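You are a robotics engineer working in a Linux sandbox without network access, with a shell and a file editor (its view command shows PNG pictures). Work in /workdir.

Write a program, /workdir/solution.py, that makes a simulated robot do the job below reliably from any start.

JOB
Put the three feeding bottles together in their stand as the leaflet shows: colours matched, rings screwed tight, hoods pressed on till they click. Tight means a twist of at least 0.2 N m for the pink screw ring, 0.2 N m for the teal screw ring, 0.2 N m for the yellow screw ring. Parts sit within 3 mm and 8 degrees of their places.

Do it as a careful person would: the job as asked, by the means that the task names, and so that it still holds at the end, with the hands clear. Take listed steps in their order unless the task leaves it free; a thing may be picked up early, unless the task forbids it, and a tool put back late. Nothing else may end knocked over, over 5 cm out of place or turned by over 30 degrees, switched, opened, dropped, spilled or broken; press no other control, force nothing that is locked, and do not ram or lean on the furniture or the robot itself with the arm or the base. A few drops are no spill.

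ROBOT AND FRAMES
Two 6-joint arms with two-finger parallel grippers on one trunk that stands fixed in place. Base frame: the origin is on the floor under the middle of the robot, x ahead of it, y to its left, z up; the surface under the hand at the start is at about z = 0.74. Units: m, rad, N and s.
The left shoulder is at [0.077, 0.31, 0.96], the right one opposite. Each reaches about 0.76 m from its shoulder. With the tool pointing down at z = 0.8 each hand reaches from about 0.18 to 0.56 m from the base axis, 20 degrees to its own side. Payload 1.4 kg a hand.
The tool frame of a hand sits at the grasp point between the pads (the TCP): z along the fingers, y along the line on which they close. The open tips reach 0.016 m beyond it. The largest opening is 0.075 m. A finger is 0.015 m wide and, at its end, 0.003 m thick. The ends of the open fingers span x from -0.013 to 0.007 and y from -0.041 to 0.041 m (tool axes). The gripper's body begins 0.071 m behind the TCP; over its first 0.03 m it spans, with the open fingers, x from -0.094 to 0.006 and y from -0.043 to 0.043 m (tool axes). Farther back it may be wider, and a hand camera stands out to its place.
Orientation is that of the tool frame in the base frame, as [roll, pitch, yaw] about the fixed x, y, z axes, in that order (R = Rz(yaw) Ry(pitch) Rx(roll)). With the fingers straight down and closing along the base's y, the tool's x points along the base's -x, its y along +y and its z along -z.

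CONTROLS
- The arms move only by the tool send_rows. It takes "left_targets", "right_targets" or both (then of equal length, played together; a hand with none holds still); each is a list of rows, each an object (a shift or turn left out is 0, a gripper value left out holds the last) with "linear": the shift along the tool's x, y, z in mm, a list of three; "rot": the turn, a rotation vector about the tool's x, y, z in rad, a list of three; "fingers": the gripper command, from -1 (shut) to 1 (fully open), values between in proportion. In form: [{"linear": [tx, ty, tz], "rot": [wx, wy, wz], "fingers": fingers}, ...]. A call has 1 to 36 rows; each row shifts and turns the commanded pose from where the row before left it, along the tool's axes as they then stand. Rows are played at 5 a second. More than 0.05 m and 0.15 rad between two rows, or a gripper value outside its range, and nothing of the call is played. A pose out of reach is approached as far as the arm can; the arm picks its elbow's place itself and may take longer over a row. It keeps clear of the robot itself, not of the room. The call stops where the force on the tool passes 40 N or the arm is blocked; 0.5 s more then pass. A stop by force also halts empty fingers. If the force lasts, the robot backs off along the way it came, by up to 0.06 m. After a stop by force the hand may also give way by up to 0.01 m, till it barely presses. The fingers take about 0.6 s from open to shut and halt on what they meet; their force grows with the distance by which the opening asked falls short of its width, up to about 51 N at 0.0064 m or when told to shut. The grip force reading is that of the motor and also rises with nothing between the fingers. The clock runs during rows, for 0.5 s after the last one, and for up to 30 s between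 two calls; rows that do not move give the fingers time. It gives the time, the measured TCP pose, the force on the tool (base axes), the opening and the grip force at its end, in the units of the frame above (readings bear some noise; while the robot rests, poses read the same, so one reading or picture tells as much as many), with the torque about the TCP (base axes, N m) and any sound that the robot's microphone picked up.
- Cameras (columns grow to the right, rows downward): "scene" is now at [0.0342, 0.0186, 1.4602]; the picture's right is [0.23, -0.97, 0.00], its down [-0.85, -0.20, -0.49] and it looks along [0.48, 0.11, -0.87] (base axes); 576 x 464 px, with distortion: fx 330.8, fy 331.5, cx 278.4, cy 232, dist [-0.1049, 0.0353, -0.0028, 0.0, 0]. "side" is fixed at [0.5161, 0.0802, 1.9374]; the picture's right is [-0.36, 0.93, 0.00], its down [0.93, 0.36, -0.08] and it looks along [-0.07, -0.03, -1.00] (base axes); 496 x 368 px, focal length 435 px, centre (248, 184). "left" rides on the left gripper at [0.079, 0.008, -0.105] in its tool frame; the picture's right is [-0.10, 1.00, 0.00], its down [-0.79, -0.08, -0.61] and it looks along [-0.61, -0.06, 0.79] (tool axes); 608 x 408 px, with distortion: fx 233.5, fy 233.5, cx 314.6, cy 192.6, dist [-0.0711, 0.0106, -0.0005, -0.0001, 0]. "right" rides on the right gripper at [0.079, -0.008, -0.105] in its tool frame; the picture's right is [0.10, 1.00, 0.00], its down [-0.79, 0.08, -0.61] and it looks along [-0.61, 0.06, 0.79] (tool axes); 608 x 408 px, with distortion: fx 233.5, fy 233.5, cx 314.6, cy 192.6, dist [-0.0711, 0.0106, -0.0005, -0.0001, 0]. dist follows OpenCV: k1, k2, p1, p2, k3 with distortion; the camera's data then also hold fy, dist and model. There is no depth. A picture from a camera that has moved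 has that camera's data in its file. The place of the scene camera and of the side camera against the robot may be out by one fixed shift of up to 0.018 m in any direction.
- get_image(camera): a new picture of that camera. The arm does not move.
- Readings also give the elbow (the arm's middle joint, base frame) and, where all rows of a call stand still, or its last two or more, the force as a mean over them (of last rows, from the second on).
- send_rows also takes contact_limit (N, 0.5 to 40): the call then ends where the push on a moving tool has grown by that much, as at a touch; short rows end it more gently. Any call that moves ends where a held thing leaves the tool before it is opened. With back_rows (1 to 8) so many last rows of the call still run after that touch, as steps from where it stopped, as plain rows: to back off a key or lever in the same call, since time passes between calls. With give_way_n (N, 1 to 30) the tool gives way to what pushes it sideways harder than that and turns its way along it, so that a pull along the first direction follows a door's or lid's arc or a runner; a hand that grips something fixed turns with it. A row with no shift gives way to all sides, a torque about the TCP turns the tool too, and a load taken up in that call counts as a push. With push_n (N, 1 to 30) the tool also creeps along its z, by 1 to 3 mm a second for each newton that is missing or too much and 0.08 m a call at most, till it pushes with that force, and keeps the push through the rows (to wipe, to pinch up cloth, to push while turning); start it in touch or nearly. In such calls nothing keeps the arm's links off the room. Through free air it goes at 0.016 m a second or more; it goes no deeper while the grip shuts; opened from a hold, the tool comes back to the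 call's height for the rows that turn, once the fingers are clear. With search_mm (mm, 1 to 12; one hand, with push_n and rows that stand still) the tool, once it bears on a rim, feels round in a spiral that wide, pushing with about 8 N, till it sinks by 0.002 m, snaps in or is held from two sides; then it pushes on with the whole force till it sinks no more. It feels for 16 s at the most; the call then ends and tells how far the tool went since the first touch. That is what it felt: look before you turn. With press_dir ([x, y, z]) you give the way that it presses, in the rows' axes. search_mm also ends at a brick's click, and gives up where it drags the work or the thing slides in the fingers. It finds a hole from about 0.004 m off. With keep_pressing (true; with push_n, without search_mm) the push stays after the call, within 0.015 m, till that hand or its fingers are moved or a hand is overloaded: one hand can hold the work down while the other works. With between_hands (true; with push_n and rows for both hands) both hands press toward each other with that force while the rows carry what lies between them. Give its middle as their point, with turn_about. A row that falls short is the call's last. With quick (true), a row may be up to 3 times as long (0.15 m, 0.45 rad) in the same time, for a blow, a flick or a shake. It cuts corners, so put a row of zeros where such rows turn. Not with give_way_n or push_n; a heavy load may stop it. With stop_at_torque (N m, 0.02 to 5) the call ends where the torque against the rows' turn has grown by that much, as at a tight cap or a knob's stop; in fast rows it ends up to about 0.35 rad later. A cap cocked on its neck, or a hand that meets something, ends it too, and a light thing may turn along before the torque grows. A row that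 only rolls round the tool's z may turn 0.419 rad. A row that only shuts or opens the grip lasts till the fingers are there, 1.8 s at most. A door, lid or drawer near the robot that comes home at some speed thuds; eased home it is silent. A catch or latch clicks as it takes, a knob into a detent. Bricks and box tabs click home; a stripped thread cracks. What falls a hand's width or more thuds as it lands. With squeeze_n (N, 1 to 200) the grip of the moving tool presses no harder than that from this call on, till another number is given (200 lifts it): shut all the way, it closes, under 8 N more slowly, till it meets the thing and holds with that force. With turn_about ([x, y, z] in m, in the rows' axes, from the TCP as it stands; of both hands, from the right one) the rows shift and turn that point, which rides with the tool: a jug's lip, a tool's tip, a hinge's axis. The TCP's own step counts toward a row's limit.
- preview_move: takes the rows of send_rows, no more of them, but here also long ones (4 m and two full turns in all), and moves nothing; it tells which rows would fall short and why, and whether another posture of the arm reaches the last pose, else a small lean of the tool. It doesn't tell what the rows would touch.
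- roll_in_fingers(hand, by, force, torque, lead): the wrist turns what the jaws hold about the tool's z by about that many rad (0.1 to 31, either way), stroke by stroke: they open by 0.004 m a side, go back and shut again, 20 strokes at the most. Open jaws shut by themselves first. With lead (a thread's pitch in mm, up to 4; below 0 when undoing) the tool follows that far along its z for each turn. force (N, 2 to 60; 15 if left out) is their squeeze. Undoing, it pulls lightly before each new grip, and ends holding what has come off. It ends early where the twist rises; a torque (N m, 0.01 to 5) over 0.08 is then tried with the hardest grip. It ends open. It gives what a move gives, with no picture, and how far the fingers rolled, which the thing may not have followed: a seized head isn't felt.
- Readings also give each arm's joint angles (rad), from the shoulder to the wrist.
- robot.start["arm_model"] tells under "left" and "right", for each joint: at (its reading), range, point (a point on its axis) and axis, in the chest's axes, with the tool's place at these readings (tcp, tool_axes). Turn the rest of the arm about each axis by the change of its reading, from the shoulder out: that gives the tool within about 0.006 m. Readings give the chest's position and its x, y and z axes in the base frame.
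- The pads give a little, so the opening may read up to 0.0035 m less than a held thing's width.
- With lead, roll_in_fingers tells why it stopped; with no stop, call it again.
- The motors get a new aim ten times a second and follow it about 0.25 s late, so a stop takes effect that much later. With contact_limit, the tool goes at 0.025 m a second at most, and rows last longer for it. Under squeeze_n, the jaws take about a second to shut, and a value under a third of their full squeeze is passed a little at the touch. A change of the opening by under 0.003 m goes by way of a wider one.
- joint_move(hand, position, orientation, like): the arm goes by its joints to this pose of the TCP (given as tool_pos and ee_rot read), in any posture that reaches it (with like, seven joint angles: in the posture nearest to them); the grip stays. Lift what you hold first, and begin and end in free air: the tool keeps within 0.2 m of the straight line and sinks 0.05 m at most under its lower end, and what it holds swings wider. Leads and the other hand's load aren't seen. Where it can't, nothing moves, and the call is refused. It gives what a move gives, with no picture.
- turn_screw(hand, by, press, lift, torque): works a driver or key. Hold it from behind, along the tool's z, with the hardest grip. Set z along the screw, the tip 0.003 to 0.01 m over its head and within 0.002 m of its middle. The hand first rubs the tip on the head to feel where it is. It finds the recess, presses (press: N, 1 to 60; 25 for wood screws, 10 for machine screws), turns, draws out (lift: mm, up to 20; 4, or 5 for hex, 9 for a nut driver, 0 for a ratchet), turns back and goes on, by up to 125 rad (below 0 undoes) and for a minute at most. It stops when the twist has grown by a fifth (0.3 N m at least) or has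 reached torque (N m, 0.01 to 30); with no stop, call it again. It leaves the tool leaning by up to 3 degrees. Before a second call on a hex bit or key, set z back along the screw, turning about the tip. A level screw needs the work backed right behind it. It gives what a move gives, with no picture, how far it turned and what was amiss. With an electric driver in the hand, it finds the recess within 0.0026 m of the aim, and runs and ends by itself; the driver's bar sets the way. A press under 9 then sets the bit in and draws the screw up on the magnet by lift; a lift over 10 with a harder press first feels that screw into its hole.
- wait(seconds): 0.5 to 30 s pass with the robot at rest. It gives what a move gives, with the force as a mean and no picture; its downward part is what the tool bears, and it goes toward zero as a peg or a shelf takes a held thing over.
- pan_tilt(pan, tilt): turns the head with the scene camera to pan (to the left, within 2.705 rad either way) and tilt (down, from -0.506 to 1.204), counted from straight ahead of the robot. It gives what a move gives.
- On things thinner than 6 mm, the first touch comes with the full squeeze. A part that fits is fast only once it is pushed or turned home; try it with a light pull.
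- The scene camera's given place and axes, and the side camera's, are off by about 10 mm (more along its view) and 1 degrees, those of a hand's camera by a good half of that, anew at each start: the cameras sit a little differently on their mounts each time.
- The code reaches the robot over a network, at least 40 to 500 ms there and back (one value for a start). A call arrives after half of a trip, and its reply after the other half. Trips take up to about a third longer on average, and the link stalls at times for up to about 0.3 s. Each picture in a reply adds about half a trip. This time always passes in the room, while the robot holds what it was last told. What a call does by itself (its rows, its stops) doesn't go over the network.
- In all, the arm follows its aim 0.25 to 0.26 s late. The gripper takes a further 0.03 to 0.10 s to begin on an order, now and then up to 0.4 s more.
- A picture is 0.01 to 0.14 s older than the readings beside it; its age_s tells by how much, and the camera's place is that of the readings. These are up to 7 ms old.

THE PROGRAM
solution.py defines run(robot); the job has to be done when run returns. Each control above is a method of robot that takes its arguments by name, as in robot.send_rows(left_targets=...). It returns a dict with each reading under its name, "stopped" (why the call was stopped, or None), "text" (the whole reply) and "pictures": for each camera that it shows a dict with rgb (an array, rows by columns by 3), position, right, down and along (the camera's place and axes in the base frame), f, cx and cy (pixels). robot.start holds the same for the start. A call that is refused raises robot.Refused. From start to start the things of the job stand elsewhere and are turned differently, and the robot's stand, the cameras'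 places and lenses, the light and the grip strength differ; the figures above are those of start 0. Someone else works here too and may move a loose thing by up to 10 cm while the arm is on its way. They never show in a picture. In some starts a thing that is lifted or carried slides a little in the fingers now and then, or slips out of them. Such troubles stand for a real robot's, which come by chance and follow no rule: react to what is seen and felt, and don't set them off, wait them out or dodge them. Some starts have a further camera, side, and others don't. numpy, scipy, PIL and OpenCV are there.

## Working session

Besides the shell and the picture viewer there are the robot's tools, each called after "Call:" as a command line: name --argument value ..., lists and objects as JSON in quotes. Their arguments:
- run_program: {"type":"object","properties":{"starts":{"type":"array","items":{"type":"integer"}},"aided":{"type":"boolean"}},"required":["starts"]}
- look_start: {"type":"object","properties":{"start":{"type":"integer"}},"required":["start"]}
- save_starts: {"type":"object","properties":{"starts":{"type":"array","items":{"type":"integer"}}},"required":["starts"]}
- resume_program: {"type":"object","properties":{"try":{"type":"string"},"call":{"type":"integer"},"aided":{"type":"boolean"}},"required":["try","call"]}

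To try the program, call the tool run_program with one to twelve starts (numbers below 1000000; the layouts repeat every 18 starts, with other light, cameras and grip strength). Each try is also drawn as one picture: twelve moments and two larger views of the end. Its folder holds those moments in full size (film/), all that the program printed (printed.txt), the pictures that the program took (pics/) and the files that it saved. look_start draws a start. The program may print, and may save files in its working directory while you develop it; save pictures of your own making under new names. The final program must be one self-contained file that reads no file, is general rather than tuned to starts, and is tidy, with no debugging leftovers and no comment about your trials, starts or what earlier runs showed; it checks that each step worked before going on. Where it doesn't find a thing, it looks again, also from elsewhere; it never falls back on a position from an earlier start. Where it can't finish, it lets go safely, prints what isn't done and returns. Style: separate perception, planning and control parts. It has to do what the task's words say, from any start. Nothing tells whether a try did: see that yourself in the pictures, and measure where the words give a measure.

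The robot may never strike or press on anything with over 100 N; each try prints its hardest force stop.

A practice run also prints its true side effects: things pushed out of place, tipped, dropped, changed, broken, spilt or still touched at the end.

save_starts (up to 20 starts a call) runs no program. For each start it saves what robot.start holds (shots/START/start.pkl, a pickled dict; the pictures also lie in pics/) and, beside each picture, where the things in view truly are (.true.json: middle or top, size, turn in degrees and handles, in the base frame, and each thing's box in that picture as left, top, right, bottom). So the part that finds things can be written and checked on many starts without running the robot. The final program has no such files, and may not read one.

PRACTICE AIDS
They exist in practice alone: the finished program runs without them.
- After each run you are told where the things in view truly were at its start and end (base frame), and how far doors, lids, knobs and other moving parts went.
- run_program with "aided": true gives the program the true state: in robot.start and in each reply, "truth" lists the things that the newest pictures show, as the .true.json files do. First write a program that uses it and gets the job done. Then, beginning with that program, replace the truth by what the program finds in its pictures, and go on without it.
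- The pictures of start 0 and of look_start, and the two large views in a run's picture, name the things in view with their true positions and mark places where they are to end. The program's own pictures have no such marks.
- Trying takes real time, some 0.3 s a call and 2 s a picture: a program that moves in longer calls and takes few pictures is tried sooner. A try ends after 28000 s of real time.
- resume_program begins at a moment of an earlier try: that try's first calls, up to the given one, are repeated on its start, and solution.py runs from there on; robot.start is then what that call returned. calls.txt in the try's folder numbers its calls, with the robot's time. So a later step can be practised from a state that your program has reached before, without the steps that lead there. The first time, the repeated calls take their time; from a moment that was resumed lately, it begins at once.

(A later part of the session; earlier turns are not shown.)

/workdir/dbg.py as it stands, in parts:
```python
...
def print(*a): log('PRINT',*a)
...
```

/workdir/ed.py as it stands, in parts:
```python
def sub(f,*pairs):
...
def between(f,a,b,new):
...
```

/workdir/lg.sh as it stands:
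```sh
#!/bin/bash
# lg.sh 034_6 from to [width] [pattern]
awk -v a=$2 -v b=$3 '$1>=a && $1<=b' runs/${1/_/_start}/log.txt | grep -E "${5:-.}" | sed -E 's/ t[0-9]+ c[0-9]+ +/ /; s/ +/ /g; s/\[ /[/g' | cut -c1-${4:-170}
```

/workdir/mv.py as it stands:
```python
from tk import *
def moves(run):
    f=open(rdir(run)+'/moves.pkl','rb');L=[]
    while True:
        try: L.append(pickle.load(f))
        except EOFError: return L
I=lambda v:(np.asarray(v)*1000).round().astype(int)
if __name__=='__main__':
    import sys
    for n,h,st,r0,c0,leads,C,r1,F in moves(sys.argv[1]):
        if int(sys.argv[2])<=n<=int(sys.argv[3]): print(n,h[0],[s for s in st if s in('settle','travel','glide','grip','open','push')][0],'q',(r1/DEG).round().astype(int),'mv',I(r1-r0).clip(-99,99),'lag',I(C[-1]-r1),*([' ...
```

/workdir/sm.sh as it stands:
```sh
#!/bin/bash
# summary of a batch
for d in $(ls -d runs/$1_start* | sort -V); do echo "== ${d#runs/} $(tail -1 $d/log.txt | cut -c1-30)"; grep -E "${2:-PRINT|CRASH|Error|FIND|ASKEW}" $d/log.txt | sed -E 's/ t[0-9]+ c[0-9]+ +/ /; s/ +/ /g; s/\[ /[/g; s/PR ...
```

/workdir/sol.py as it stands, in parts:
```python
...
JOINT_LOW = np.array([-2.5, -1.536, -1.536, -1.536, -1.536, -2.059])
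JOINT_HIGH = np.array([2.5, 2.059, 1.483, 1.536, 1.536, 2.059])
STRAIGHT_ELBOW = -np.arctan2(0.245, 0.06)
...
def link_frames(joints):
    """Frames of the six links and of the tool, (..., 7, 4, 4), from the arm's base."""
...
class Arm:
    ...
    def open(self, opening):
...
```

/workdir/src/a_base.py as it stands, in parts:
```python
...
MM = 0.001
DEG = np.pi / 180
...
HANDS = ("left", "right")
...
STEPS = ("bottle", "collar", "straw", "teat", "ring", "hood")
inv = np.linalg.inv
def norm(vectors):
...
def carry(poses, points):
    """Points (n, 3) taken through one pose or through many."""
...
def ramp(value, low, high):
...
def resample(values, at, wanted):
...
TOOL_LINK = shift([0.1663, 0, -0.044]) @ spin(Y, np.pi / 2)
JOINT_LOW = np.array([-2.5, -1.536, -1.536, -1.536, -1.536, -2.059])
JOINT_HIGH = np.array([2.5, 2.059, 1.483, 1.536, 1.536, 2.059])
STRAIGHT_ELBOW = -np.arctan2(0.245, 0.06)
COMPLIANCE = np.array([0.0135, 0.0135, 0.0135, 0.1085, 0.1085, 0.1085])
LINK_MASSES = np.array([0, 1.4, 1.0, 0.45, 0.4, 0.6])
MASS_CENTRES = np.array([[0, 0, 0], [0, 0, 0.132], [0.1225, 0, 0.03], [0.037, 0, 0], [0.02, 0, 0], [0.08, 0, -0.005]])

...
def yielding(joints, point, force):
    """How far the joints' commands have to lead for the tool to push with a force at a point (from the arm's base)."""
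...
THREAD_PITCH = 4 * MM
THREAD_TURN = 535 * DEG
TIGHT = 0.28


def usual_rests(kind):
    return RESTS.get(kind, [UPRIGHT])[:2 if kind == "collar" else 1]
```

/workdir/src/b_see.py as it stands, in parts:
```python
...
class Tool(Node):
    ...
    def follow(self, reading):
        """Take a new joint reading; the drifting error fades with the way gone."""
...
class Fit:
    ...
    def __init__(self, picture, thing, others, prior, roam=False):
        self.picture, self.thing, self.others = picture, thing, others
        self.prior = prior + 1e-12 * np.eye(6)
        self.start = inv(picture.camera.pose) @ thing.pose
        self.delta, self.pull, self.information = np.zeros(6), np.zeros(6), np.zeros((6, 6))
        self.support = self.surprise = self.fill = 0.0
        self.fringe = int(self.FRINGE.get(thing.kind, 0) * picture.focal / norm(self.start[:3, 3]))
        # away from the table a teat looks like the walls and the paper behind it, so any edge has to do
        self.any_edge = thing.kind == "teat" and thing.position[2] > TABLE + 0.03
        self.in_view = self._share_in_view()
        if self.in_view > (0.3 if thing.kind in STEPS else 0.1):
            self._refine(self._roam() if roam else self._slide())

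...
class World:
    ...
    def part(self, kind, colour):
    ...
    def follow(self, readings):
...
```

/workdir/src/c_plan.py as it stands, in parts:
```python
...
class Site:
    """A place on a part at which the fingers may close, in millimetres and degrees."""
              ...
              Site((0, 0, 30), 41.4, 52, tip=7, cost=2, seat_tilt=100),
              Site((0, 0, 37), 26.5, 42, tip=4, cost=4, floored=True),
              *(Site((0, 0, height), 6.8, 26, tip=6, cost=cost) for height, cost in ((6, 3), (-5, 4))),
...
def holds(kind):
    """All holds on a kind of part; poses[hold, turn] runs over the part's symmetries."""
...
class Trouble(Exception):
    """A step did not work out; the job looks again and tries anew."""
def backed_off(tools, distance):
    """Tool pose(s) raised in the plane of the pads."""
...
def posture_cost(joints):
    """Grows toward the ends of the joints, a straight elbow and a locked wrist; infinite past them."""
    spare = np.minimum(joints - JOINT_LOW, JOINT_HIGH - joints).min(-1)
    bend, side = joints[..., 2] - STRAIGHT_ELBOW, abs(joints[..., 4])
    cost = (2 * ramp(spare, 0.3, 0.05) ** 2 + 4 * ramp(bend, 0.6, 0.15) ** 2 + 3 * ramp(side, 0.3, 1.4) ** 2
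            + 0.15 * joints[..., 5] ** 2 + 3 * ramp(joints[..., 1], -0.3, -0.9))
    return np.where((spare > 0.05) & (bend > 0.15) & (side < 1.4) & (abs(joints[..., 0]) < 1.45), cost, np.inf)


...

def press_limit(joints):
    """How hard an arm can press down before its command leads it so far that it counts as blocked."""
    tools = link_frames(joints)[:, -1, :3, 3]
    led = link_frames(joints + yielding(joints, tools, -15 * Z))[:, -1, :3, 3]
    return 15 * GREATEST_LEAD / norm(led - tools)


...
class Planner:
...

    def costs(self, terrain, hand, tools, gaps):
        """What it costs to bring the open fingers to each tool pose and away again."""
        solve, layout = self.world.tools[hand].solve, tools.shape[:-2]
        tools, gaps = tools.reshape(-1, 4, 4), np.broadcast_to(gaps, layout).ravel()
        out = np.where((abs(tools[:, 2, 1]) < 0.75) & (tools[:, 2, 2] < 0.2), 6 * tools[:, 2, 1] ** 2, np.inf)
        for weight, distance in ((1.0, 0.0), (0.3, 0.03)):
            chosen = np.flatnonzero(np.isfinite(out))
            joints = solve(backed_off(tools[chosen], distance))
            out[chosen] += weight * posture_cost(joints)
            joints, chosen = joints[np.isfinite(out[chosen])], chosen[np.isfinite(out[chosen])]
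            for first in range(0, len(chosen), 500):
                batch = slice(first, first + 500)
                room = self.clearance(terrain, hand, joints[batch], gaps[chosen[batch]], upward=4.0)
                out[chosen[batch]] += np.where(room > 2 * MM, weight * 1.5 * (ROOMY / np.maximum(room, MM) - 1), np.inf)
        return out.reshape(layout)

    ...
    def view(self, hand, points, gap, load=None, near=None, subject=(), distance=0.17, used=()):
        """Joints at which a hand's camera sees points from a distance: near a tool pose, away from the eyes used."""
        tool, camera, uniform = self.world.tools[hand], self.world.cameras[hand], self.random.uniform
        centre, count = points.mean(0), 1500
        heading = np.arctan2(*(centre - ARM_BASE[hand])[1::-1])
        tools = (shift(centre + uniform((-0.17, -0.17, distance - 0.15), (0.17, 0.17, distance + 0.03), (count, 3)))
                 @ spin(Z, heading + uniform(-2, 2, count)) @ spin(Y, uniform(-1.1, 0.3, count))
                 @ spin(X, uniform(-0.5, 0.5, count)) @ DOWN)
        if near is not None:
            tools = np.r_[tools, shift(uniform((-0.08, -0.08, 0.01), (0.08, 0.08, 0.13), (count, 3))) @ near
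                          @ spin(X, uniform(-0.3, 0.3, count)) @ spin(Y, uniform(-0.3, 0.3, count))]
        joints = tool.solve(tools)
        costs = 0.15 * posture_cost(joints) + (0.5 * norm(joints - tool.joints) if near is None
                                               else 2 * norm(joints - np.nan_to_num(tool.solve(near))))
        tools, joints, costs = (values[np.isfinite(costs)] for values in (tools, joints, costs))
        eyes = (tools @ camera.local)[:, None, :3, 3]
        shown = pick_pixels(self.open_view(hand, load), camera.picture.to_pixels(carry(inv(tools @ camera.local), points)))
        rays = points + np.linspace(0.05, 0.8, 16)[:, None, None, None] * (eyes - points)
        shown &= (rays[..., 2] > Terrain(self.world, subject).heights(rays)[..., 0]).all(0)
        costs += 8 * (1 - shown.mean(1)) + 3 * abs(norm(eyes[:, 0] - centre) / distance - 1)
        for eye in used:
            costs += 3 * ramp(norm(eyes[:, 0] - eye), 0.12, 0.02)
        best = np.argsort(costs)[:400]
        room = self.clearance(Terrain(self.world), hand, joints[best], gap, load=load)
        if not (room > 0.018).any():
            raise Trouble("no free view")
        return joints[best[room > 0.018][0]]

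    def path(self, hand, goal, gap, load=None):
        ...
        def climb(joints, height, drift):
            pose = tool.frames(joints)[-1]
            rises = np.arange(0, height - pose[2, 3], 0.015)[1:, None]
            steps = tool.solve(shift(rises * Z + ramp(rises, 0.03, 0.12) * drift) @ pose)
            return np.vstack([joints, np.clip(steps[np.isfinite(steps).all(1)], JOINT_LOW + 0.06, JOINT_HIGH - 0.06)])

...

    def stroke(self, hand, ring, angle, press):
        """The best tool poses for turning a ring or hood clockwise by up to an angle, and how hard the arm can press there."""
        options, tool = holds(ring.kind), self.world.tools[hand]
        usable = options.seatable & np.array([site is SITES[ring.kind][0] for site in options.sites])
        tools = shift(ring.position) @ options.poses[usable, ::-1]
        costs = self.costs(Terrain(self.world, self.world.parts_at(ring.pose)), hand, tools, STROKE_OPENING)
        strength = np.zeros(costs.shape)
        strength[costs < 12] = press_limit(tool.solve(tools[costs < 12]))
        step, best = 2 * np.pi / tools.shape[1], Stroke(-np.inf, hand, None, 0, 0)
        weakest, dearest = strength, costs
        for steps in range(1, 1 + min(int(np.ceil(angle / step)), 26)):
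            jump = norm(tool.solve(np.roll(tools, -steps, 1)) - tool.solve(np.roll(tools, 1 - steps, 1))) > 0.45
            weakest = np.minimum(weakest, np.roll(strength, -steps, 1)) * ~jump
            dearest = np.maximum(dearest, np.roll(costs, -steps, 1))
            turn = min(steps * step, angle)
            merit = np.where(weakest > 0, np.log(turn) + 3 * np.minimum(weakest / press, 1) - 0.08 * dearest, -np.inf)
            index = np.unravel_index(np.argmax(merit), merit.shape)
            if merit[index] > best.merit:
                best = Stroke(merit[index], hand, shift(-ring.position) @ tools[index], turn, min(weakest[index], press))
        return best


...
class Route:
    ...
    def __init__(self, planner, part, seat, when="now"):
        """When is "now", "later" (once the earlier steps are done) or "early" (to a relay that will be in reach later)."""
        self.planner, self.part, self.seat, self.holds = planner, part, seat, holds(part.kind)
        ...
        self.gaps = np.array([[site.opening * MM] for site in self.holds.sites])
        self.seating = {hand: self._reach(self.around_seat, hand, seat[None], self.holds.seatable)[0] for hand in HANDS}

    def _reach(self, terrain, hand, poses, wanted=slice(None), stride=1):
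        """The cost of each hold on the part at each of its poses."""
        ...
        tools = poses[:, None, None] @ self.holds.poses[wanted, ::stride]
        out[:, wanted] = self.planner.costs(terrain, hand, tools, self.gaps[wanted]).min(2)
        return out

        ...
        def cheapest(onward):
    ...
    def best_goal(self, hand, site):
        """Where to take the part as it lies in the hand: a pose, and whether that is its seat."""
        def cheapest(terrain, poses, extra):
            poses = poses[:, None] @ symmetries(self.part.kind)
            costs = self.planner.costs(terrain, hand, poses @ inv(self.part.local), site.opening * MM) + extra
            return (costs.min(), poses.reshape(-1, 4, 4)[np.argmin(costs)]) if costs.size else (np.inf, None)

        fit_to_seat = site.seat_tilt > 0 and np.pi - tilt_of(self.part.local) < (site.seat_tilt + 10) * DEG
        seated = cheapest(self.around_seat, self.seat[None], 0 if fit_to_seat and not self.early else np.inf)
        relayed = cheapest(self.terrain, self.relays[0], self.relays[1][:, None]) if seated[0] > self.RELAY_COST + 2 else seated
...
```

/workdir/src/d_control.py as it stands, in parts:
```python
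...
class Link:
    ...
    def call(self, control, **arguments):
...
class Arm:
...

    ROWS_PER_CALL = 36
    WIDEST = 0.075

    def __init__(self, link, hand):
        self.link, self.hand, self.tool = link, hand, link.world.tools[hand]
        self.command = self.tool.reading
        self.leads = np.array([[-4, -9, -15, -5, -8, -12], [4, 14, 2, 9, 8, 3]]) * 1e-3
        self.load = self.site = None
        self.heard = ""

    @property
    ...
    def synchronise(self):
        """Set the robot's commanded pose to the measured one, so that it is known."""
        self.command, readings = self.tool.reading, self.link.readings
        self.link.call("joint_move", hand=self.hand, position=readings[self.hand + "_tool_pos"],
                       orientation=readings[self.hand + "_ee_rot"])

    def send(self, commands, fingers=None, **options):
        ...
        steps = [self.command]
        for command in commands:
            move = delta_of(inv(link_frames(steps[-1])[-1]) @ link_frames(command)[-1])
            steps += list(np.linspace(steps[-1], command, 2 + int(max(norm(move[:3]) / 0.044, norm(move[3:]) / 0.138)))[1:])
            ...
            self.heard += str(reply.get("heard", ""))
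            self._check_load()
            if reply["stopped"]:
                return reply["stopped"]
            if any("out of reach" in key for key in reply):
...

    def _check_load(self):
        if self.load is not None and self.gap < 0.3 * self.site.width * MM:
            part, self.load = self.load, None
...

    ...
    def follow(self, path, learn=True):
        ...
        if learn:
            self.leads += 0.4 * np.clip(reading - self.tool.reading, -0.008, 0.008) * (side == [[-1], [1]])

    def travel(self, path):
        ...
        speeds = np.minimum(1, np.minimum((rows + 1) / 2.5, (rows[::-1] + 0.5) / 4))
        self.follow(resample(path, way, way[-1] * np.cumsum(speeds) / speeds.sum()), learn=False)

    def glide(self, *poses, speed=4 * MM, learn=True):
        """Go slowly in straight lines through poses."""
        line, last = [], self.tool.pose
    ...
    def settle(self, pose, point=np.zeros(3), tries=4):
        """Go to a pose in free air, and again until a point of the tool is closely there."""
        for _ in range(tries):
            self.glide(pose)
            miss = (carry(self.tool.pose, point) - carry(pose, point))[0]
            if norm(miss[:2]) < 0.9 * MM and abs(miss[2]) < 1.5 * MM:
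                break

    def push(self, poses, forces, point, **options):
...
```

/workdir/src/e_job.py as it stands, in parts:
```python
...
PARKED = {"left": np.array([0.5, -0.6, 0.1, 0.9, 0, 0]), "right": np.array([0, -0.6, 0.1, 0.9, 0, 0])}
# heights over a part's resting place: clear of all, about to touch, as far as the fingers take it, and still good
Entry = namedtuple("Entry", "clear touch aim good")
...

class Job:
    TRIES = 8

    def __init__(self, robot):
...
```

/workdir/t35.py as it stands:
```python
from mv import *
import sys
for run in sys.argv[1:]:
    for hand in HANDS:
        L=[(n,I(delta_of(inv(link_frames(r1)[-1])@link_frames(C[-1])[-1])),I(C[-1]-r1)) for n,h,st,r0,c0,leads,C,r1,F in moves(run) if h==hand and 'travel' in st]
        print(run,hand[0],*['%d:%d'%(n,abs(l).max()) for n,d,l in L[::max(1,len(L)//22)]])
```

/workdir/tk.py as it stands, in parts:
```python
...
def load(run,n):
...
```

```bash
cd /workdir && cat > t36.py <<'E'
from mv import *
import sys
run=sys.argv[1]
for n,h,st,r0,c0,leads,C,r1,F in moves(run):
    if int(sys.argv[2])<=n<=int(sys.argv[3]):
        print(n,h[0],[s for s in st if s in('settle','travel','glide','grip','open','push')][0],'cmdmax',I(C.max(0)),'read',I(r1),'lag',I(C[-1]-r1))
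E
python3 t36.py 035_11 118 130; python3 - <<'E'
import pickle,glob
s=pickle.load(open(glob.glob('/workdir/shots/*/start.pkl')[0],'rb'))
for j in s['arm_model']['left']['joints'] if 'joints' in s['arm_model']['left'] else []: print(j['range'],j['axis'])
E
```

```text
119 l travel cmdmax [ 1041   749  -149  1246    61 -1077] read [ -125   738  -523  1242    51 -1408] lag [-7 11 -8  4 10 -5]
121 l travel cmdmax [ -136   708  -336  1250    25 -1422] read [ -152   673  -338  1248   -46 -1427] lag [ -6 -12   2   2  -6  -8]
123 l settle cmdmax [ -108  1041  -412  1676   -64 -1377] read [ -117   902  -673  1521  -104 -1391] lag [   9  139 -219  155  -22   14]
124 l settle cmdmax [ -107  1044  -784  1679  -122 -1373] read [ -115   905  -663  1520  -110 -1389] lag [   8  139 -233  159  -20   15]
125 l settle cmdmax [ -108  1048  -781  1682  -128 -1371] read [ -114   904  -667  1521  -114 -1385] lag [   7  143 -232  161  -18   14]
126 l settle cmdmax [ -110  1051  -787  1686  -132 -1370] read [ -117   906  -670  1525  -114 -1387] lag [   7  145 -232  161  -21   17]
127 l glide cmdmax [ -108  1049  -215  1648   -37 -1368] read [ -158   657  -146  1025   -22 -1434] lag [  4  81 -70  61 -15   6]
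128 l open cmdmax [ -157   661  -157  1031   -28 -1433] read [ -159   614   -65   948   -19 -1435] lag [  2  48 -92  83  -9   2]
129 l glide cmdmax [ -151   586  -101  1063   -26 -1421] read [ -158   494   -28   962   -13 -1431] lag [   7   59 -118  101  -13   10]
130 l travel cmdmax [ -167   472   -61  1132   148 -1444] read [ -184   396    22  1032   162 -1460] lag [   6   60 -113  100  -13    3]
```

```bash
cd /workdir && cat > t37.py <<'E'
from mv import *
import sys
# commands that come near the joint ends, and the lag that follows
for run in sys.argv[1:]:
    M=moves(run);out=[]
    for n,h,st,r0,c0,leads,C,r1,F in M:
        sp=np.minimum(C-JOINT_LOW,JOINT_HIGH-C).min(0);b=(C[:,2]-STRAIGHT_ELBOW).min()
        if sp.min()<0.02 or b<0.1: out.append('%d%s:%s j%d %d b%d'%(n,h[0],[s for s in st if s in('settle','travel','glide','grip','open','push')][0],sp.argmin()+1,sp.min()*1000,b*1000))
    print(run,len(out),*out[:12],sep=' | ')
E
python3 t37.py 035_0 035_6 035_14 035_5 035_2; python3 t35.py 035_0 035_6 035_14
```

```text
035_0 | 0
035_6 | 1 | 224r:travel j4 128 b61
035_14 | 3 | 220l:travel j4 84 b46 | 232l:travel j4 82 b28 | 603l:travel j4 88 b69
035_5 | 10 | 124l:settle j4 -57 b398 | 125l:settle j4 -60 b395 | 126l:settle j4 -63 b392 | 127l:settle j4 -66 b388 | 128l:glide j4 -25 b439 | 149l:settle j4 -65 b617 | 150l:settle j4 -68 b614 | 151l:settle j4 -71 b610 | 152l:settle j4 -75 b607 | 153l:glide j4 -20 b637
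035_2 | 8 | 127l:settle j4 -123 b473 | 128l:settle j4 -126 b470 | 129l:settle j4 -130 b466 | 130l:settle j4 -133 b463 | 131l:glide j4 -97 b503 | 178l:travel j4 -14 b238 | 185l:glide j4 -47 b179 | 186l:travel j4 10 b238
035_0 l 2:19 32:12 34:12 36:16 38:10 40:15 42:15 44:15 46:11 54:7 56:14 62:16 64:14 66:11 74:12 76:10 85:16 87:19 89:12 99:16 101:16 108:10 110:16 112:14 119:17 121:15 130:9 132:7 134:29 143:12 145:15 152:18 154:7 156:17 163:11 165:14 174:15 176:10
035_0 r 4:16 19:16 21:10 23:17 25:17 27:12 29:17 31:15 178:11 181:8 189:17 196:17 198:17 200:15 210:15 217:14 219:17 227:14 229:21 236:19
035_6 l 2:17 34:21 38:20 42:10 46:15 57:10 68:15 80:17 91:11 95:10 107:24 116:14 120:41 132:11 143:18 153:19 161:21 165:21 176:13 187:21 199:25 208:17
035_6 r 4:14 19:11 21:13 23:16 25:14 27:11 29:10 31:25 211:13 214:18 224:26 226:15 232:14
035_14 l 2:13 38:23 46:27 66:17 87:18 103:11 125:5 140:11 162:16 182:22 207:31 222:17 242:9 259:16 331:29 347:35 362:31 376:15 518:18 542:26 590:17 616:70 692:18 717:23
035_14 r 4:10 21:11 25:14 29:16 270:13 281:16 285:12 289:13 300:19 305:15 317:17 327:11 388:13 398:14 410:27 431:10 452:12 475:28 488:9 497:11 512:41 629:18 633:21 642:10 651:27 668:21 680:34 689:15
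```

```bash
cd /workdir && ./sm.sh 035 "PRINT|CRASH|FIND|ASKEW" 110 12; cat ed.py; cat sh.py
```

```text
== 035_start0 237 t469 c101 END
175 FIND ['blue straw']
237 CRASH Traceback (most recent call last):
== 035_start2 204 t401 c86 END
157 yellow collar: the yellow collar did not go down into its seat
167 yellow collar: the yellow collar did not go down into its seat
173 yellow collar: the stand is not where it was
173 FIND ['white stand']
185 yellow collar: the yellow collar did not go down into its seat
204 pink collar: no place to put the pink collar
204 teal straw: no place to put the pink collar
204 The left arm stays where it is: no place to put the pink collar
204 Not done: collar of the pink bottle, collar of the yellow bottle, straw of the pink bottle, straw of the t
== 035_start5 221 t413 c86 END
169 teal collar: the fingers did not close well on the teal collar
175 teal collar: the teal collar is not where it was
175 FIND ['teal collar']
189 teal collar: the fingers did not close well on the teal collar
195 teal collar: the teal collar is not where it was
221 CRASH Traceback (most recent call last):
== 035_start6 233 t439 c83 END
92 seat True 0.63 ASKEW [391.7 3.2 807.6] t5 yellow bottle [390.5 7.9 807.3] y-44 t0 true [391 11 808] y-138 t
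233 CRASH Traceback (most recent call last):
== 035_start11 735 t1436 c248 END
199 teal straw: the stand is not where it was
199 FIND ['white stand', 'blue straw']
216 seat True 0.13 ASKEW [446.3 317.9 848.6] t14 blue straw [435.5 312. 840.9] y17 t0 true [453 311 848] y83 t
218 seat True 0.16 ASKEW [442.8 313.8 846.3] t15 blue straw [438.1 314.1 840.8] y17 t0 true [453 311 848] y83 
218 yellow straw: the blue straw is not in its seat
233 yellow straw: stopped in row 4 (left hand): the held thing left the tool; the commanded pose is now the me
234 yellow straw: the blue straw slipped out of the fingers
234 FIND ['blue straw']
251 pink straw: the left arm fell short
251 FIND ['blue straw']
305 FIND ['blue straw']
338 pink straw: the blue straw is not where it was
== 035_start14 719 t1487 c191 END
282 teal straw: out of the right arm's reach
284 teal straw: out of the right arm's reach
286 teal straw: out of the right arm's reach
288 teal straw: out of the right arm's reach
346 pink teat: the stand is not where it was
346 FIND ['white stand']
361 seat True 0.51 ASKEW [462.5 247.9 900.3] t17 white teat [458. 248.7 891.7] y0 t0 true [468 248 897] y-53 t
363 seat True 0.38 ASKEW [464.8 246.1 897.9] t17 white teat [457.4 248.9 891.7] y0 t0 true [468 248 897] y-53 
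363 pink teat: the white teat is not in its seat
716 seat True 0.74 ASKEW [456.2 248.5 900.7] t14 pink hood [456.9 248.5 897.7] y29 t0 true [458 250 898] y108 
719 Not done: straw of the teal bottle, teat of the teal bottle, ring of the teal bottle, hood of the teal bot
def sub(f,*pairs):
    f='/workdir/src/'+f if '/' not in f else f
    s=open(f).read()
    for a,b in zip(pairs[::2],pairs[1::2]):
        assert s.count(a)==1,(s.count(a),a)
        s=s.replace(a,b)
    open(f,'w').write(s)
def between(f,a,b,new):
    f='/workdir/src/'+f
    s=open(f).read();assert s.count(a)==1,(s.count(a),a);i=s.index(a);j=s.index(b,i+1) if b else len(s)
    open(f,'w').write(s[:i]+new+s[j:])
import sys,glob,cv2
from dv import grid
# sh.py run cols scale [crop=x0,y0,x1,y1] calls...
run,cols,sc=sys.argv[1],int(sys.argv[2]),float(sys.argv[3]);a=sys.argv[4:];c=(0,0,9999,9999)
if ',' in a[0]: c=tuple(map(int,a.pop(0).split(',')))
d=glob.glob('/workdir/runs/'+run.replace('_','_start'))[0]
grid([cv2.imread(f'{d}/ov/{n}.jpg')[c[1]:c[3],c[0]:c[2],::-1] for n in a],cols,sc=sc)
```

```bash
cd /workdir && ./lg.sh 035_14 336 364 150; python3 sh.py 035_14 3 0.62 342 344 346 352 354 361
```

```text
337 settle 3 [-0.5 -0. -1.5] F [-0.8 1.7 0.5] 
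338 grip 0.04 [0.1 -0.2 0.7]
339 glide [0. -0.6 2. ] F [0.1 -1.5 -1.5] white teat [389.3 -225.8 796.2] y-45 t0 true [392 -224 797] y-97 t0 gap 0.04
340 look left 6 d [0.1 0.6 -0.9] bad HELD [-5.5 -0.1 2.3] [-38. -0.1 -42.9]
342 look left 9 d [0. -0.2 -0.3] bad HELD [-5.4 -0.1 2.3] [-38. -0.1 -42.9]
344 look left 9 d [0.2 0.1 0.1] bad HELD [-5.4 -0.2 2.1] [-38. 0. -42.9]
346 look left 4 d [-0.2 -0.1 -0.4] bad HELD [-5.4 -0.2 2.1] [-38. 0.2 -42.9]
346 PRINT The teat of the pink bottle: the stand is not where it was
346 FIND ['white stand']
348 look scene 18 d bad white_teat(0.0 0.00 0.0 0) HELD [-5.4 -0.2 2.1] [-38. 0.2 -42.9]
348 TASK white teat [288.8 426.4 1224.8] y37 t28 true [290 427 1225] y-18 t27 -> pink
350 look left 12 d [0.1 -0. -0.3] bad HELD [-5.3 -0.2 2. ] [-38. 0.2 -42.9]
350 put [457.7 248.7 891.7] tilt 41 pink bottle [457.7 248.7 807.7] y-7 t0 true [459 250 808] y15 t0
352 look left 12 d [0. -0.3 0.1] bad HELD [-5.3 -0.2 1.9] [-38. 0.4 -42.9]
356 settle 4 [-0.3 -0.3 0.8] F [0.7 0.5 -1.2] white teat [457.4 248.4 907.5] y0 t0 true [457 250 907] y-52 t4
357 glide [5.4 -0.6 5.2] F [-0.7 -0.2 0.9] white teat [463. 248.2 898. ] y0 t1 true [470 248 897] y-54 t19 gap 0.04
359 put done white teat [457.7 248.7 891.7] y0 t0 true [468 248 897] y-53 t19
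361 look left 7 d [-0.3 -0. -0.2] bad
361 seat True 0.51 ASKEW [462.5 247.9 900.3] t17 white teat [458. 248.7 891.7] y0 t0 true [468 248 897] y-53 t19
363 look left 10 d [0.4 0.3 -0.2] bad
363 seat True 0.38 ASKEW [464.8 246.1 897.9] t17 white teat [457.4 248.9 891.7] y0 t0 true [468 248 897] y-53 t19
363 PRINT The teat of the pink bottle: the white teat is not in its seat
363 TASK white teat [464.8 246.1 897.9] y0 t18 true [468 248 897] y-53 t19 -> pink[ WARN:0@0.043] global loadsave.cpp:275 findDecoder imread_('/workdir/runs/035_start14/ov/354.jpg'): can't open/read file: check file path/integrity
Traceback (most recent call last):
  File "/workdir/sh.py", line 7, in <module>
    grid([cv2.imread(f'{d}/ov/{n}.jpg')[c[1]:c[3],c[0]:c[2],::-1] for n in a],cols,sc=sc)
          ~~~~~~~~~~~~~~~~~~~~~~~~~~~~~^^^^^^^^^^^^^^^^^^^^^^^^^^
TypeError: 'NoneType' object is not subscriptable
```

```bash
cd /workdir && python3 sh.py 035_14 3 0.62 342 344 346 350 352 361
```

```text
(no output)
```

View /workdir/v/a.png

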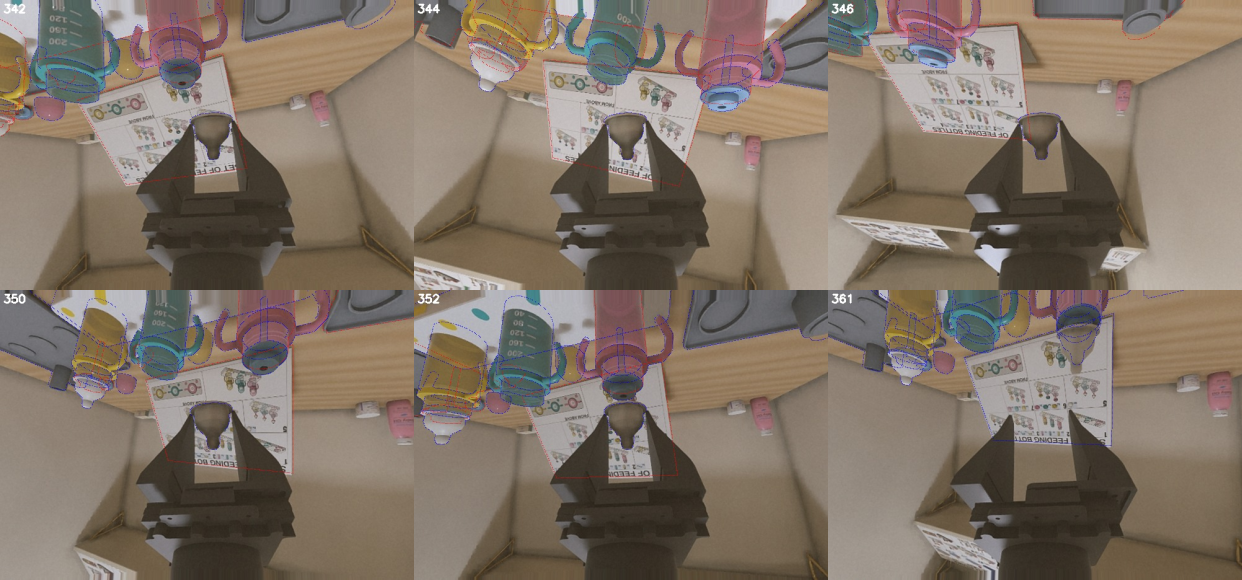

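```bash
cd /workdir && python3 mv.py 035_14 351 359 1; cat > t38.py <<'E'
from mv import *
import sys
for n,h,st,r0,c0,leads,C,r1,F in moves(sys.argv[1]):
    if int(sys.argv[2])<=n<=int(sys.argv[3]): print(n,I(link_frames(r1)[-1][:3,3]),'cmd',I(link_frames(C[-1])[-1][:3,3]),len(C))
E
python3 t38.py 035_14 351 359; ./lg.sh 035_14 300 420 140 "teat|settle" | grep -E "settle.*teat|glide|put|grip" | head -30; ./lg.sh 035_14 420 720 150 "twisted|stroke|blocked|torque" | head -60
```

```text
351 l travel q [-7  3 34 10  0 -1] mv [ 70  15  87 -93  99  54] lag [ 2 15 -4 -3 12  6] L [ -4 -14 -27   1  -9  -9] [ 7 24 -8 19  7  6]
353 l settle q [-7  4 36  7  0 -1] mv [ -7  19  34 -55   6  -1] lag [-9 17 -4 -5 10  4] L [ -4 -14 -27   1  -9  -9] [ 7 24 -8 19  7  6]
354 l settle q [-7  3 36  7  0 -1] mv [  1 -14   2  -1  -2   6] lag [-11  -9  -4  -6  13   2] L [ -6 -14 -27  -1  -9  -9] [ 7 21 -7 19  8  6]
355 l settle q [-7  4 36  7  0 -1] mv [ -3  11   5  -6   2 -11] lag [-10  18  -7  -3  14  -1] L [ -8 -12 -27  -3  -9  -9] [ 7 21 -5 19 10  4]
356 l settle q [-8  3 36  7  0 -1] mv [-2 -7 -5  7  2  7] lag [ -8  -9 -24   6  13   5] L [ -9 -12 -27  -3  -9  -6] [ 7 20 -6 19 12  4]
357 l glide q [-7  5 38  2  0 -1] mv [  4  27  31 -83  -1  -1] lag [-5 23  0 13 11  0] L [ -8 -11 -26  -3  -9  -6] [ 7 20 -6 19 12  5]
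358 l open q [-7  5 38  2  0 -1] mv [ 0 -1 -1  2 -2  0] lag [ -1   5 -15   6   4   0] L [ -8 -11 -26  -3  -9  -6] [ 7 20 -6 19 12  5]
359 l glide q [-7  1 33 10  0 -1] mv [  2 -59 -78  99  -1   0] lag [ -2  -4 -26  16   1   0] L [ -8 -11 -26  -3  -9  -6] [ 7 20 -6 19 12  5]
351 [395 -49 -38] cmd [396 -46 -42] 5
353 [394 -51 -51] cmd [395 -52 -55] 3
354 [394 -50 -46] cmd [397 -53 -40] 1
355 [393 -52 -51] cmd [395 -54 -55] 1
356 [394 -52 -48] cmd [400 -54 -36] 1
357 [399 -52 -58] cmd [396 -51 -68] 6
358 [399 -52 -57] cmd [403 -52 -55] 3
359 [399 -51 -24] cmd [404 -52 -15] 6
313 glide [-1.8 0.2 -4.3] F [-0.3 0.2 0.3] white teat [693.1 -323.6 785.3] y21 t1 true [699 -320 787] y-140 t1 gap 0.0404
321 settle 3 [-0.1 -0. -0.3] F [-2.5 -1.1 -0.1] white teat [457.9 -1.6 906.5] y37 t0 true [459 0 910] y-124 t1
322 glide [0.2 -0.2 -2.8] F [0.1 0. 1. ] white teat [458.2 -1.8 890.1] y37 t0 true [459 0 893] y-124 t0 gap 0.0404
324 put done white teat [458. -1.6 891.8] y37 t0 true [459 -1 892] y-124 t0
339 glide [0. -0.6 2. ] F [0.1 -1.5 -1.5] white teat [389.3 -225.8 796.2] y-45 t0 true [392 -224 797] y-97 t0 gap 0.04
356 settle 4 [-0.3 -0.3 0.8] F [0.7 0.5 -1.2] white teat [457.4 248.4 907.5] y0 t0 true [457 250 907] y-52 t4
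357 glide [5.4 -0.6 5.2] F [-0.7 -0.2 0.9] white teat [463. 248.2 898. ] y0 t1 true [470 248 897] y-54 t19 gap 0.04
359 put done white teat [457.7 248.7 891.7] y0 t0 true [468 248 897] y-53 t19
372 glide [-1.5 2. 3.1] F [-0.4 0.3 -1. ] white teat [465.4 251. 929.9] y-22 t19 true [467 252 930] y-53 t19 gap 0.0338
378 settle 1 [-0.3 0.3 -0.5] F [-0.6 -0.7 0.4] white teat [456.6 248.7 906.2] y-7 t0 true [459 250 906] y-37 t0
379 glide [0.3 0.1 1.2] F [-0.9 1. 0.9] white teat [457.1 248.5 894. ] y-7 t0 true [459 250 894] y-37 t2 gap 0.0338
381 put done white teat [456.8 248.4 891.7] y-7 t0 true [459 249 892] y-37 t0
424 stroke right 149 deg N 16 tilt 24 - true [460 0 810] y32 t0
429 twisted 150 (False,) before 147 - true [460 0 808] y29 t0 true [455 125 754] y-90 t0
434 stroke right 149 deg N 16 tilt 24 - true [460 0 808] y29 t0
439 twisted 150 (False,) before 294 - true [460 -1 808] y27 t0 true [455 125 754] y-90 t0
445 stroke right 57 deg N 16 tilt 18 - true [460 -1 808] y27 t0
450 twisted 57 (False,) before 442 - true [460 0 808] y26 t0 true [455 125 754] y-90 t0
455 stroke right 43 deg N 21 tilt 11 - true [460 -1 808] y26 t0
457 ! {'stopped in row 8 (right hand)': 'the torque grew by the amount asked; the commanded pose is now the measured one'}
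460 twisted 31 (True,) before 499 - true [460 -1 808] y24 t0 true [455 125 754] y-90 t0
468 stroke right 11 deg N 1 tilt 48 - true [460 -1 808] y24 t0
473 twisted -12 (False,) before 527 - true [460 0 808] y35 t0 true [455 125 754] y-90 t0
548 stroke left 194 deg N 16 tilt 0 true [459 249 873] y-75 t0 true [459 249 808] y15 t0
553 twisted 194 (False,) before 0 true [459 249 871] y91 t0 true [459 249 808] y12 t0 true [455 125 754] y-90 t0
559 stroke left 194 deg N 16 tilt 0 true [459 249 871] y91 t0 true [459 249 808] y12 t0
564 twisted 195 (False,) before 192 true [459 249 869] y-103 t0 true [459 249 808] y10 t0 true [455 125 754] y-90 t0
570 stroke left 115 deg N 16 tilt 0 true [459 249 869] y-103 t0 true [459 249 808] y10 t0
575 twisted 115 (False,) before 385 true [459 249 868] y142 t0 true [459 249 808] y9 t0 true [455 125 754] y-90 t0
582 stroke left 45 deg N 27 tilt 0 true [459 249 868] y142 t0 true [459 249 808] y9 t0
587 twisted 44 (False,) before 497 true [459 249 868] y97 t0 true [459 249 808] y-6 t0 true [455 125 754] y-90 t0
593 stroke left 17 deg N 1 tilt 48 true [458 249 868] y97 t0 true [459 249 808] y-6 t0
598 twisted -17 (False,) before 527 true [458 250 868] y114 t0 true [458 250 808] y11 t0 true [455 125 754] y-90 t0
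```

```bash
cd /workdir && cp -r src src_035 && cat > e1.py <<'E'
from ed import *
sub('a_base.py',
'''JOINT_LOW = np.array([-2.5, -1.536, -1.536, -1.536, -1.536, -2.059])
JOINT_HIGH = np.array([2.5, 2.059, 1.483, 1.536, 1.536, 2.059])
STRAIGHT_ELBOW = -np.arctan2(0.245, 0.06)
''','''STRAIGHT_ELBOW = -np.arctan2(0.245, 0.06)
JOINT_LOW = np.array([-2.5, -1.53, STRAIGHT_ELBOW + 0.1, -1.53, -1.53, -2.05])
JOINT_HIGH = np.array([2.5, 2.05, 1.48, 1.53, 1.53, 2.05])
''',
'''THREAD_TURN = 535 * DEG
TIGHT = 0.28
''','''THREAD_TURN = 535 * DEG
TIGHT = 0.35

# heights over a part's resting place: clear of all, about to touch, as far as the fingers take it, and still good
Entry = namedtuple("Entry", "clear touch aim good")
ENTRIES = {kind: Entry(*np.array(heights) * MM) for kind, heights in {
    "bottle": (40, 29, -3, 5), "collar": (45, 27, 2, 14), "straw": (84, 30, 14, 24),
    "teat": (28, 15, 1, 8), "ring": (60, 17, -3, 4), "hood": (48, 6, -2, 3)}.items()}
''')
between('e_job.py','# heights over a part','\n\nclass Job','')
sub('b_see.py',
'''        if self.in_view > (0.3 if thing.kind in STEPS else 0.1):''',
'''        if self.in_view > (0.3 if thing.kind in STEPS and not isinstance(thing.parent, Thing) else 0.12):''')
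sub('c_plan.py',
'''4 * ramp(bend, 0.6, 0.15) ** 2''','''2.5 * ramp(bend, 0.6, 0.15) ** 2''',
'''(spare > 0.05) & (bend > 0.15) & ''','''(spare > 0.04) & ''',
'''    """Grows toward the ends of the joints, a straight elbow and a locked wrist; infinite past them."""''',
'''    """Grows as joint readings near their ends, a straight elbow or a locked wrist; infinite past them."""''',
'''    def costs(self, terrain, hand, tools, gaps):
        """What it costs to bring the open fingers to each tool pose and away again."""
        solve, layout = self.world.tools[hand].solve, tools.shape[:-2]''',
'''    def costs(self, terrain, hand, tools, gaps, lift=0.03):
        """What it costs to bring the open fingers to each tool pose and to lift them away again."""
        tool, layout = self.world.tools[hand], tools.shape[:-2]''',
'''(0.3, 0.03)):''','''(0.3, lift)):''',
'''            joints = solve(backed_off(tools[chosen], distance))
            out[chosen] += weight * posture_cost(joints)''',
'''            joints = tool.solve(backed_off(tools[chosen], distance))
            out[chosen] += weight * posture_cost(joints - tool.offset)''',
'''0.15 * posture_cost(joints) + (0.5 * norm(joints - tool.joints) if near is None
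                                               else''','''0.15 * posture_cost(joints - tool.offset) + (0.5 * norm(joints - tool.joints) if near is None
                                                             else''',
'''            return np.vstack([joints, np.clip(steps[np.isfinite(steps).all(1)], JOINT_LOW + 0.06, JOINT_HIGH - 0.06)])''',
'''            steps = steps[np.isfinite(steps).all(1)] - tool.offset
            return np.vstack([joints, np.clip(steps, JOINT_LOW + 0.04, JOINT_HIGH - 0.04) + tool.offset])''',
'''Site((0, 0, 37), 26.5, 42, tip=4, cost=4, floored=True)''','''Site((0, 0, 37), 26.5, 42, tip=4, cost=5, seat_tilt=60, floored=True)''',
'''def press_limit(joints):
    """How hard an arm can press down before its command leads it so far that it counts as blocked."""''',
'''def press_limit(joints, way=-Z):
    """How hard an arm can press before its command leads it so far that it counts as blocked."""''',
'''yielding(joints, tools, -15 * Z)''','''yielding(joints, tools, 15 * way)''',
'''    def stroke(self, hand, ring, angle, press):''','''    def stroke(self, hand, ring, angle, press, way):''',
'''press_limit(tool.solve(tools[costs < 12]))''','''press_limit(tool.solve(tools[costs < 12]), way)''',
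'''        self.seating = {hand: self._reach(self.around_seat, hand, seat[None], self.holds.seatable)[0] for hand in HANDS}

    def _reach(self, terrain, hand, poses, wanted=slice(None), stride=1):''',
'''        self.entry = ENTRIES[part.kind].clear
        self.seating = {hand: self._reach(self.around_seat, hand, seat[None], self.holds.seatable, lift=self.entry)[0]
                        for hand in HANDS}

    def _reach(self, terrain, hand, poses, wanted=slice(None), stride=1, **options):''',
'''tools, self.gaps[wanted]).min(2)''','''tools, self.gaps[wanted], **options).min(2)''',
'''        def cheapest(terrain, poses, extra):''','''        def cheapest(terrain, poses, extra, **options):''',
'''poses @ inv(self.part.local), site.opening * MM) + extra''','''poses @ inv(self.part.local), site.opening * MM, **options) + extra''',
'''0 if fit_to_seat and not self.early else np.inf)''','''0 if fit_to_seat and not self.early else np.inf, lift=self.entry)''',
)
sub('d_control.py',
'''    WIDEST = 0.075
''','''    WIDEST = 0.075
    # how far the commands usually lead the joints as they go backward and forward
    LEADS = np.array([[-4, -9, -15, -5, -8, -12], [4, 14, 2, 9, 8, 3]]) * 1e-3
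''',
'''        self.command = self.tool.reading
        self.leads = np.array([[-4, -9, -15, -5, -8, -12], [4, 14, 2, 9, 8, 3]]) * 1e-3
''','''        self.command, self.command_known = self.tool.reading, False
        self.leads = self.LEADS
''',
'''        self.command, readings = self.tool.reading, self.link.readings
        self.link.call("joint_move", hand=self.hand, position=readings[self.hand + "_tool_pos"],
                       orientation=readings[self.hand + "_ee_rot"])
''','''        reading, readings = self.tool.reading, self.link.readings
        self.link.call("joint_move", hand=self.hand, position=readings[self.hand + "_tool_pos"],
                       orientation=readings[self.hand + "_ee_rot"], like=readings[self.hand + "_joint angles"])
        self.command, self.command_known = reading, True
''',
'''        for command in commands:
            move''','''        for command in np.clip(commands, JOINT_LOW, JOINT_HIGH):
            move''',
'''            self._check_load()
            if reply["stopped"]:
                return reply["stopped"]''','''            self.command_known &= not reply["stopped"]
            self._check_load(reply["stopped"] or "")
            if reply["stopped"]:
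                return reply["stopped"]''',
'''    def _check_load(self):
        if self.load is not None and self.gap < 0.3 * self.site.width * MM:''',
'''    def _check_load(self, stopped):
        if self.load is not None and (self.gap < 0.3 * self.site.width * MM or "left the tool" in stopped):''',
'''            self.leads += 0.4 * np.clip(reading - self.tool.reading, -0.008, 0.008) * (side == [[-1], [1]])
''','''            leads = self.leads + 0.6 * np.clip(reading - self.tool.reading, -0.008, 0.008) * (side == [[-1], [1]])
            self.leads = np.clip(leads, self.LEADS - 0.016, self.LEADS + 0.016)
''',
'''        self.follow(resample(path, way, way[-1] * np.cumsum(speeds) / speeds.sum()), learn=False)
''','''        self.follow(resample(path, way, way[-1] * np.cumsum(speeds) / speeds.sum()), learn=False)
        if not self.command_known or abs(self.command - self.tool.reading).max() > 0.028:
            self.synchronise()
''',
'''        """Go to a pose in free air, and again until a point of the tool is closely there."""
        for _ in range(tries):
            self.glide(pose)
            miss = (carry(self.tool.pose, point) - carry(pose, point))[0]
            if norm(miss[:2]) < 0.9 * MM and abs(miss[2]) < 1.5 * MM:
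                break
''','''        """Come down to a pose in free air, again and again until a point of the tool is closely there."""
        for attempt in range(tries + 2):
            self.glide(*[backed_off(pose, 8 * MM)] * (attempt > 0), pose)
            miss = (carry(self.tool.pose, point) - carry(pose, point))[0]
            if max(norm(miss[:2]), 0.6 * abs(miss[2])) < (0.9 if attempt < tries - 1 else 3) * MM:
                return
        raise Trouble(f"the {self.hand} hand is held off its aim")
''')
E
python3 e1.py; ./lg.sh 035_2 186 204 190
```

```text
187 look left 7 d [-0.5 0.4 0.1] bad HELD [-5.8 1.2 16.4] [-4.6 -2.9 -57. ]
189 settle 2 [-2.7 0.6 -5.7] F [0.5 1.1 -0.2] yellow collar [320.7 331.2 766.9] y0 t1 true [314 325 767] y179 t0
190 glide [-1.5 -0.1 0.4] F [-4.5 0.7 12.9] yellow collar [321.1 330.7 765.7] y0 t2 true [314 325 767] y180 t0 gap 0.054
192 relay done yellow collar [321.1 330.7 766.5] y0 t0 true [314 325 767] y180 t0
192 TASK pink collar [569.4 582.4 760.8] y149 t50 true [562 576 761] y-29 t50 -> pink
194 look left 2 d [0.3 -0.2 0.1] bad
196 look left 2 d [-0.5 -0.3 -0.9] bad
196 pick left pink collar [568.8 581.6 760.8] y150 t50 true [562 576 761] y-29 t50 site 4 cost 20.3 tilt 29 incl -13 [35. 71. -48. 43. -14. -1.]
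198 settle 2 [-4.4 -6.2 -11.5] F [-2.5 -1.3 -0.3] 
201 settle 3 [6.8 1.9 -2.5] F [2. 0. 2.8] 
202 grip 0.0543 [-0.8 -3.2 -6.3]
203 glide [-0.6 1.2 17. ] F [2.6 2.4 -1.5] pink collar [565.5 586. 810.5] y139 t60 true [558 583 806] y-30 t49 gap 0.0543
204 look left 2 d [-0. -0.1 -0.1] bad HELD [19.2 -3.9 8.2] [-53.5 10. -17.9]
204 PRINT The collar of the pink bottle: no place to put the pink collar
204 TASK pink collar [567.3 589.2 804.1] y147 t50 true [558 583 806] y-30 t49 -> pink
204 PRINT The collar of the pink bottle: no place to put the pink collar
204 TASK pink collar [567.3 589.2 804.1] y147 t50 true [558 583 806] y-30 t49 -> pink
204 PRINT The collar of the pink bottle: no place to put the pink collar
204 TASK pink collar [567.3 589.2 804.1] y147 t50 true [558 583 806] y-30 t49 -> pink
204 PRINT The collar of the pink bottle: no place to put the pink collar
204 PRINT The straw of the teal bottle: no place to put the pink collar
204 PRINT The straw of the teal bottle: no place to put the pink collar
204 PRINT The straw of the teal bottle: no place to put the pink collar
204 PRINT The straw of the teal bottle: no place to put the pink collar
204 PRINT The left arm stays where it is: no place to put the pink collar
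204 PRINT Not done: collar of the pink bottle, collar of the yellow bottle, straw of the pink bottle, straw of the teal bottle, straw of the yellow bottle, teat of the pink bottle, teat of t
204 END
```

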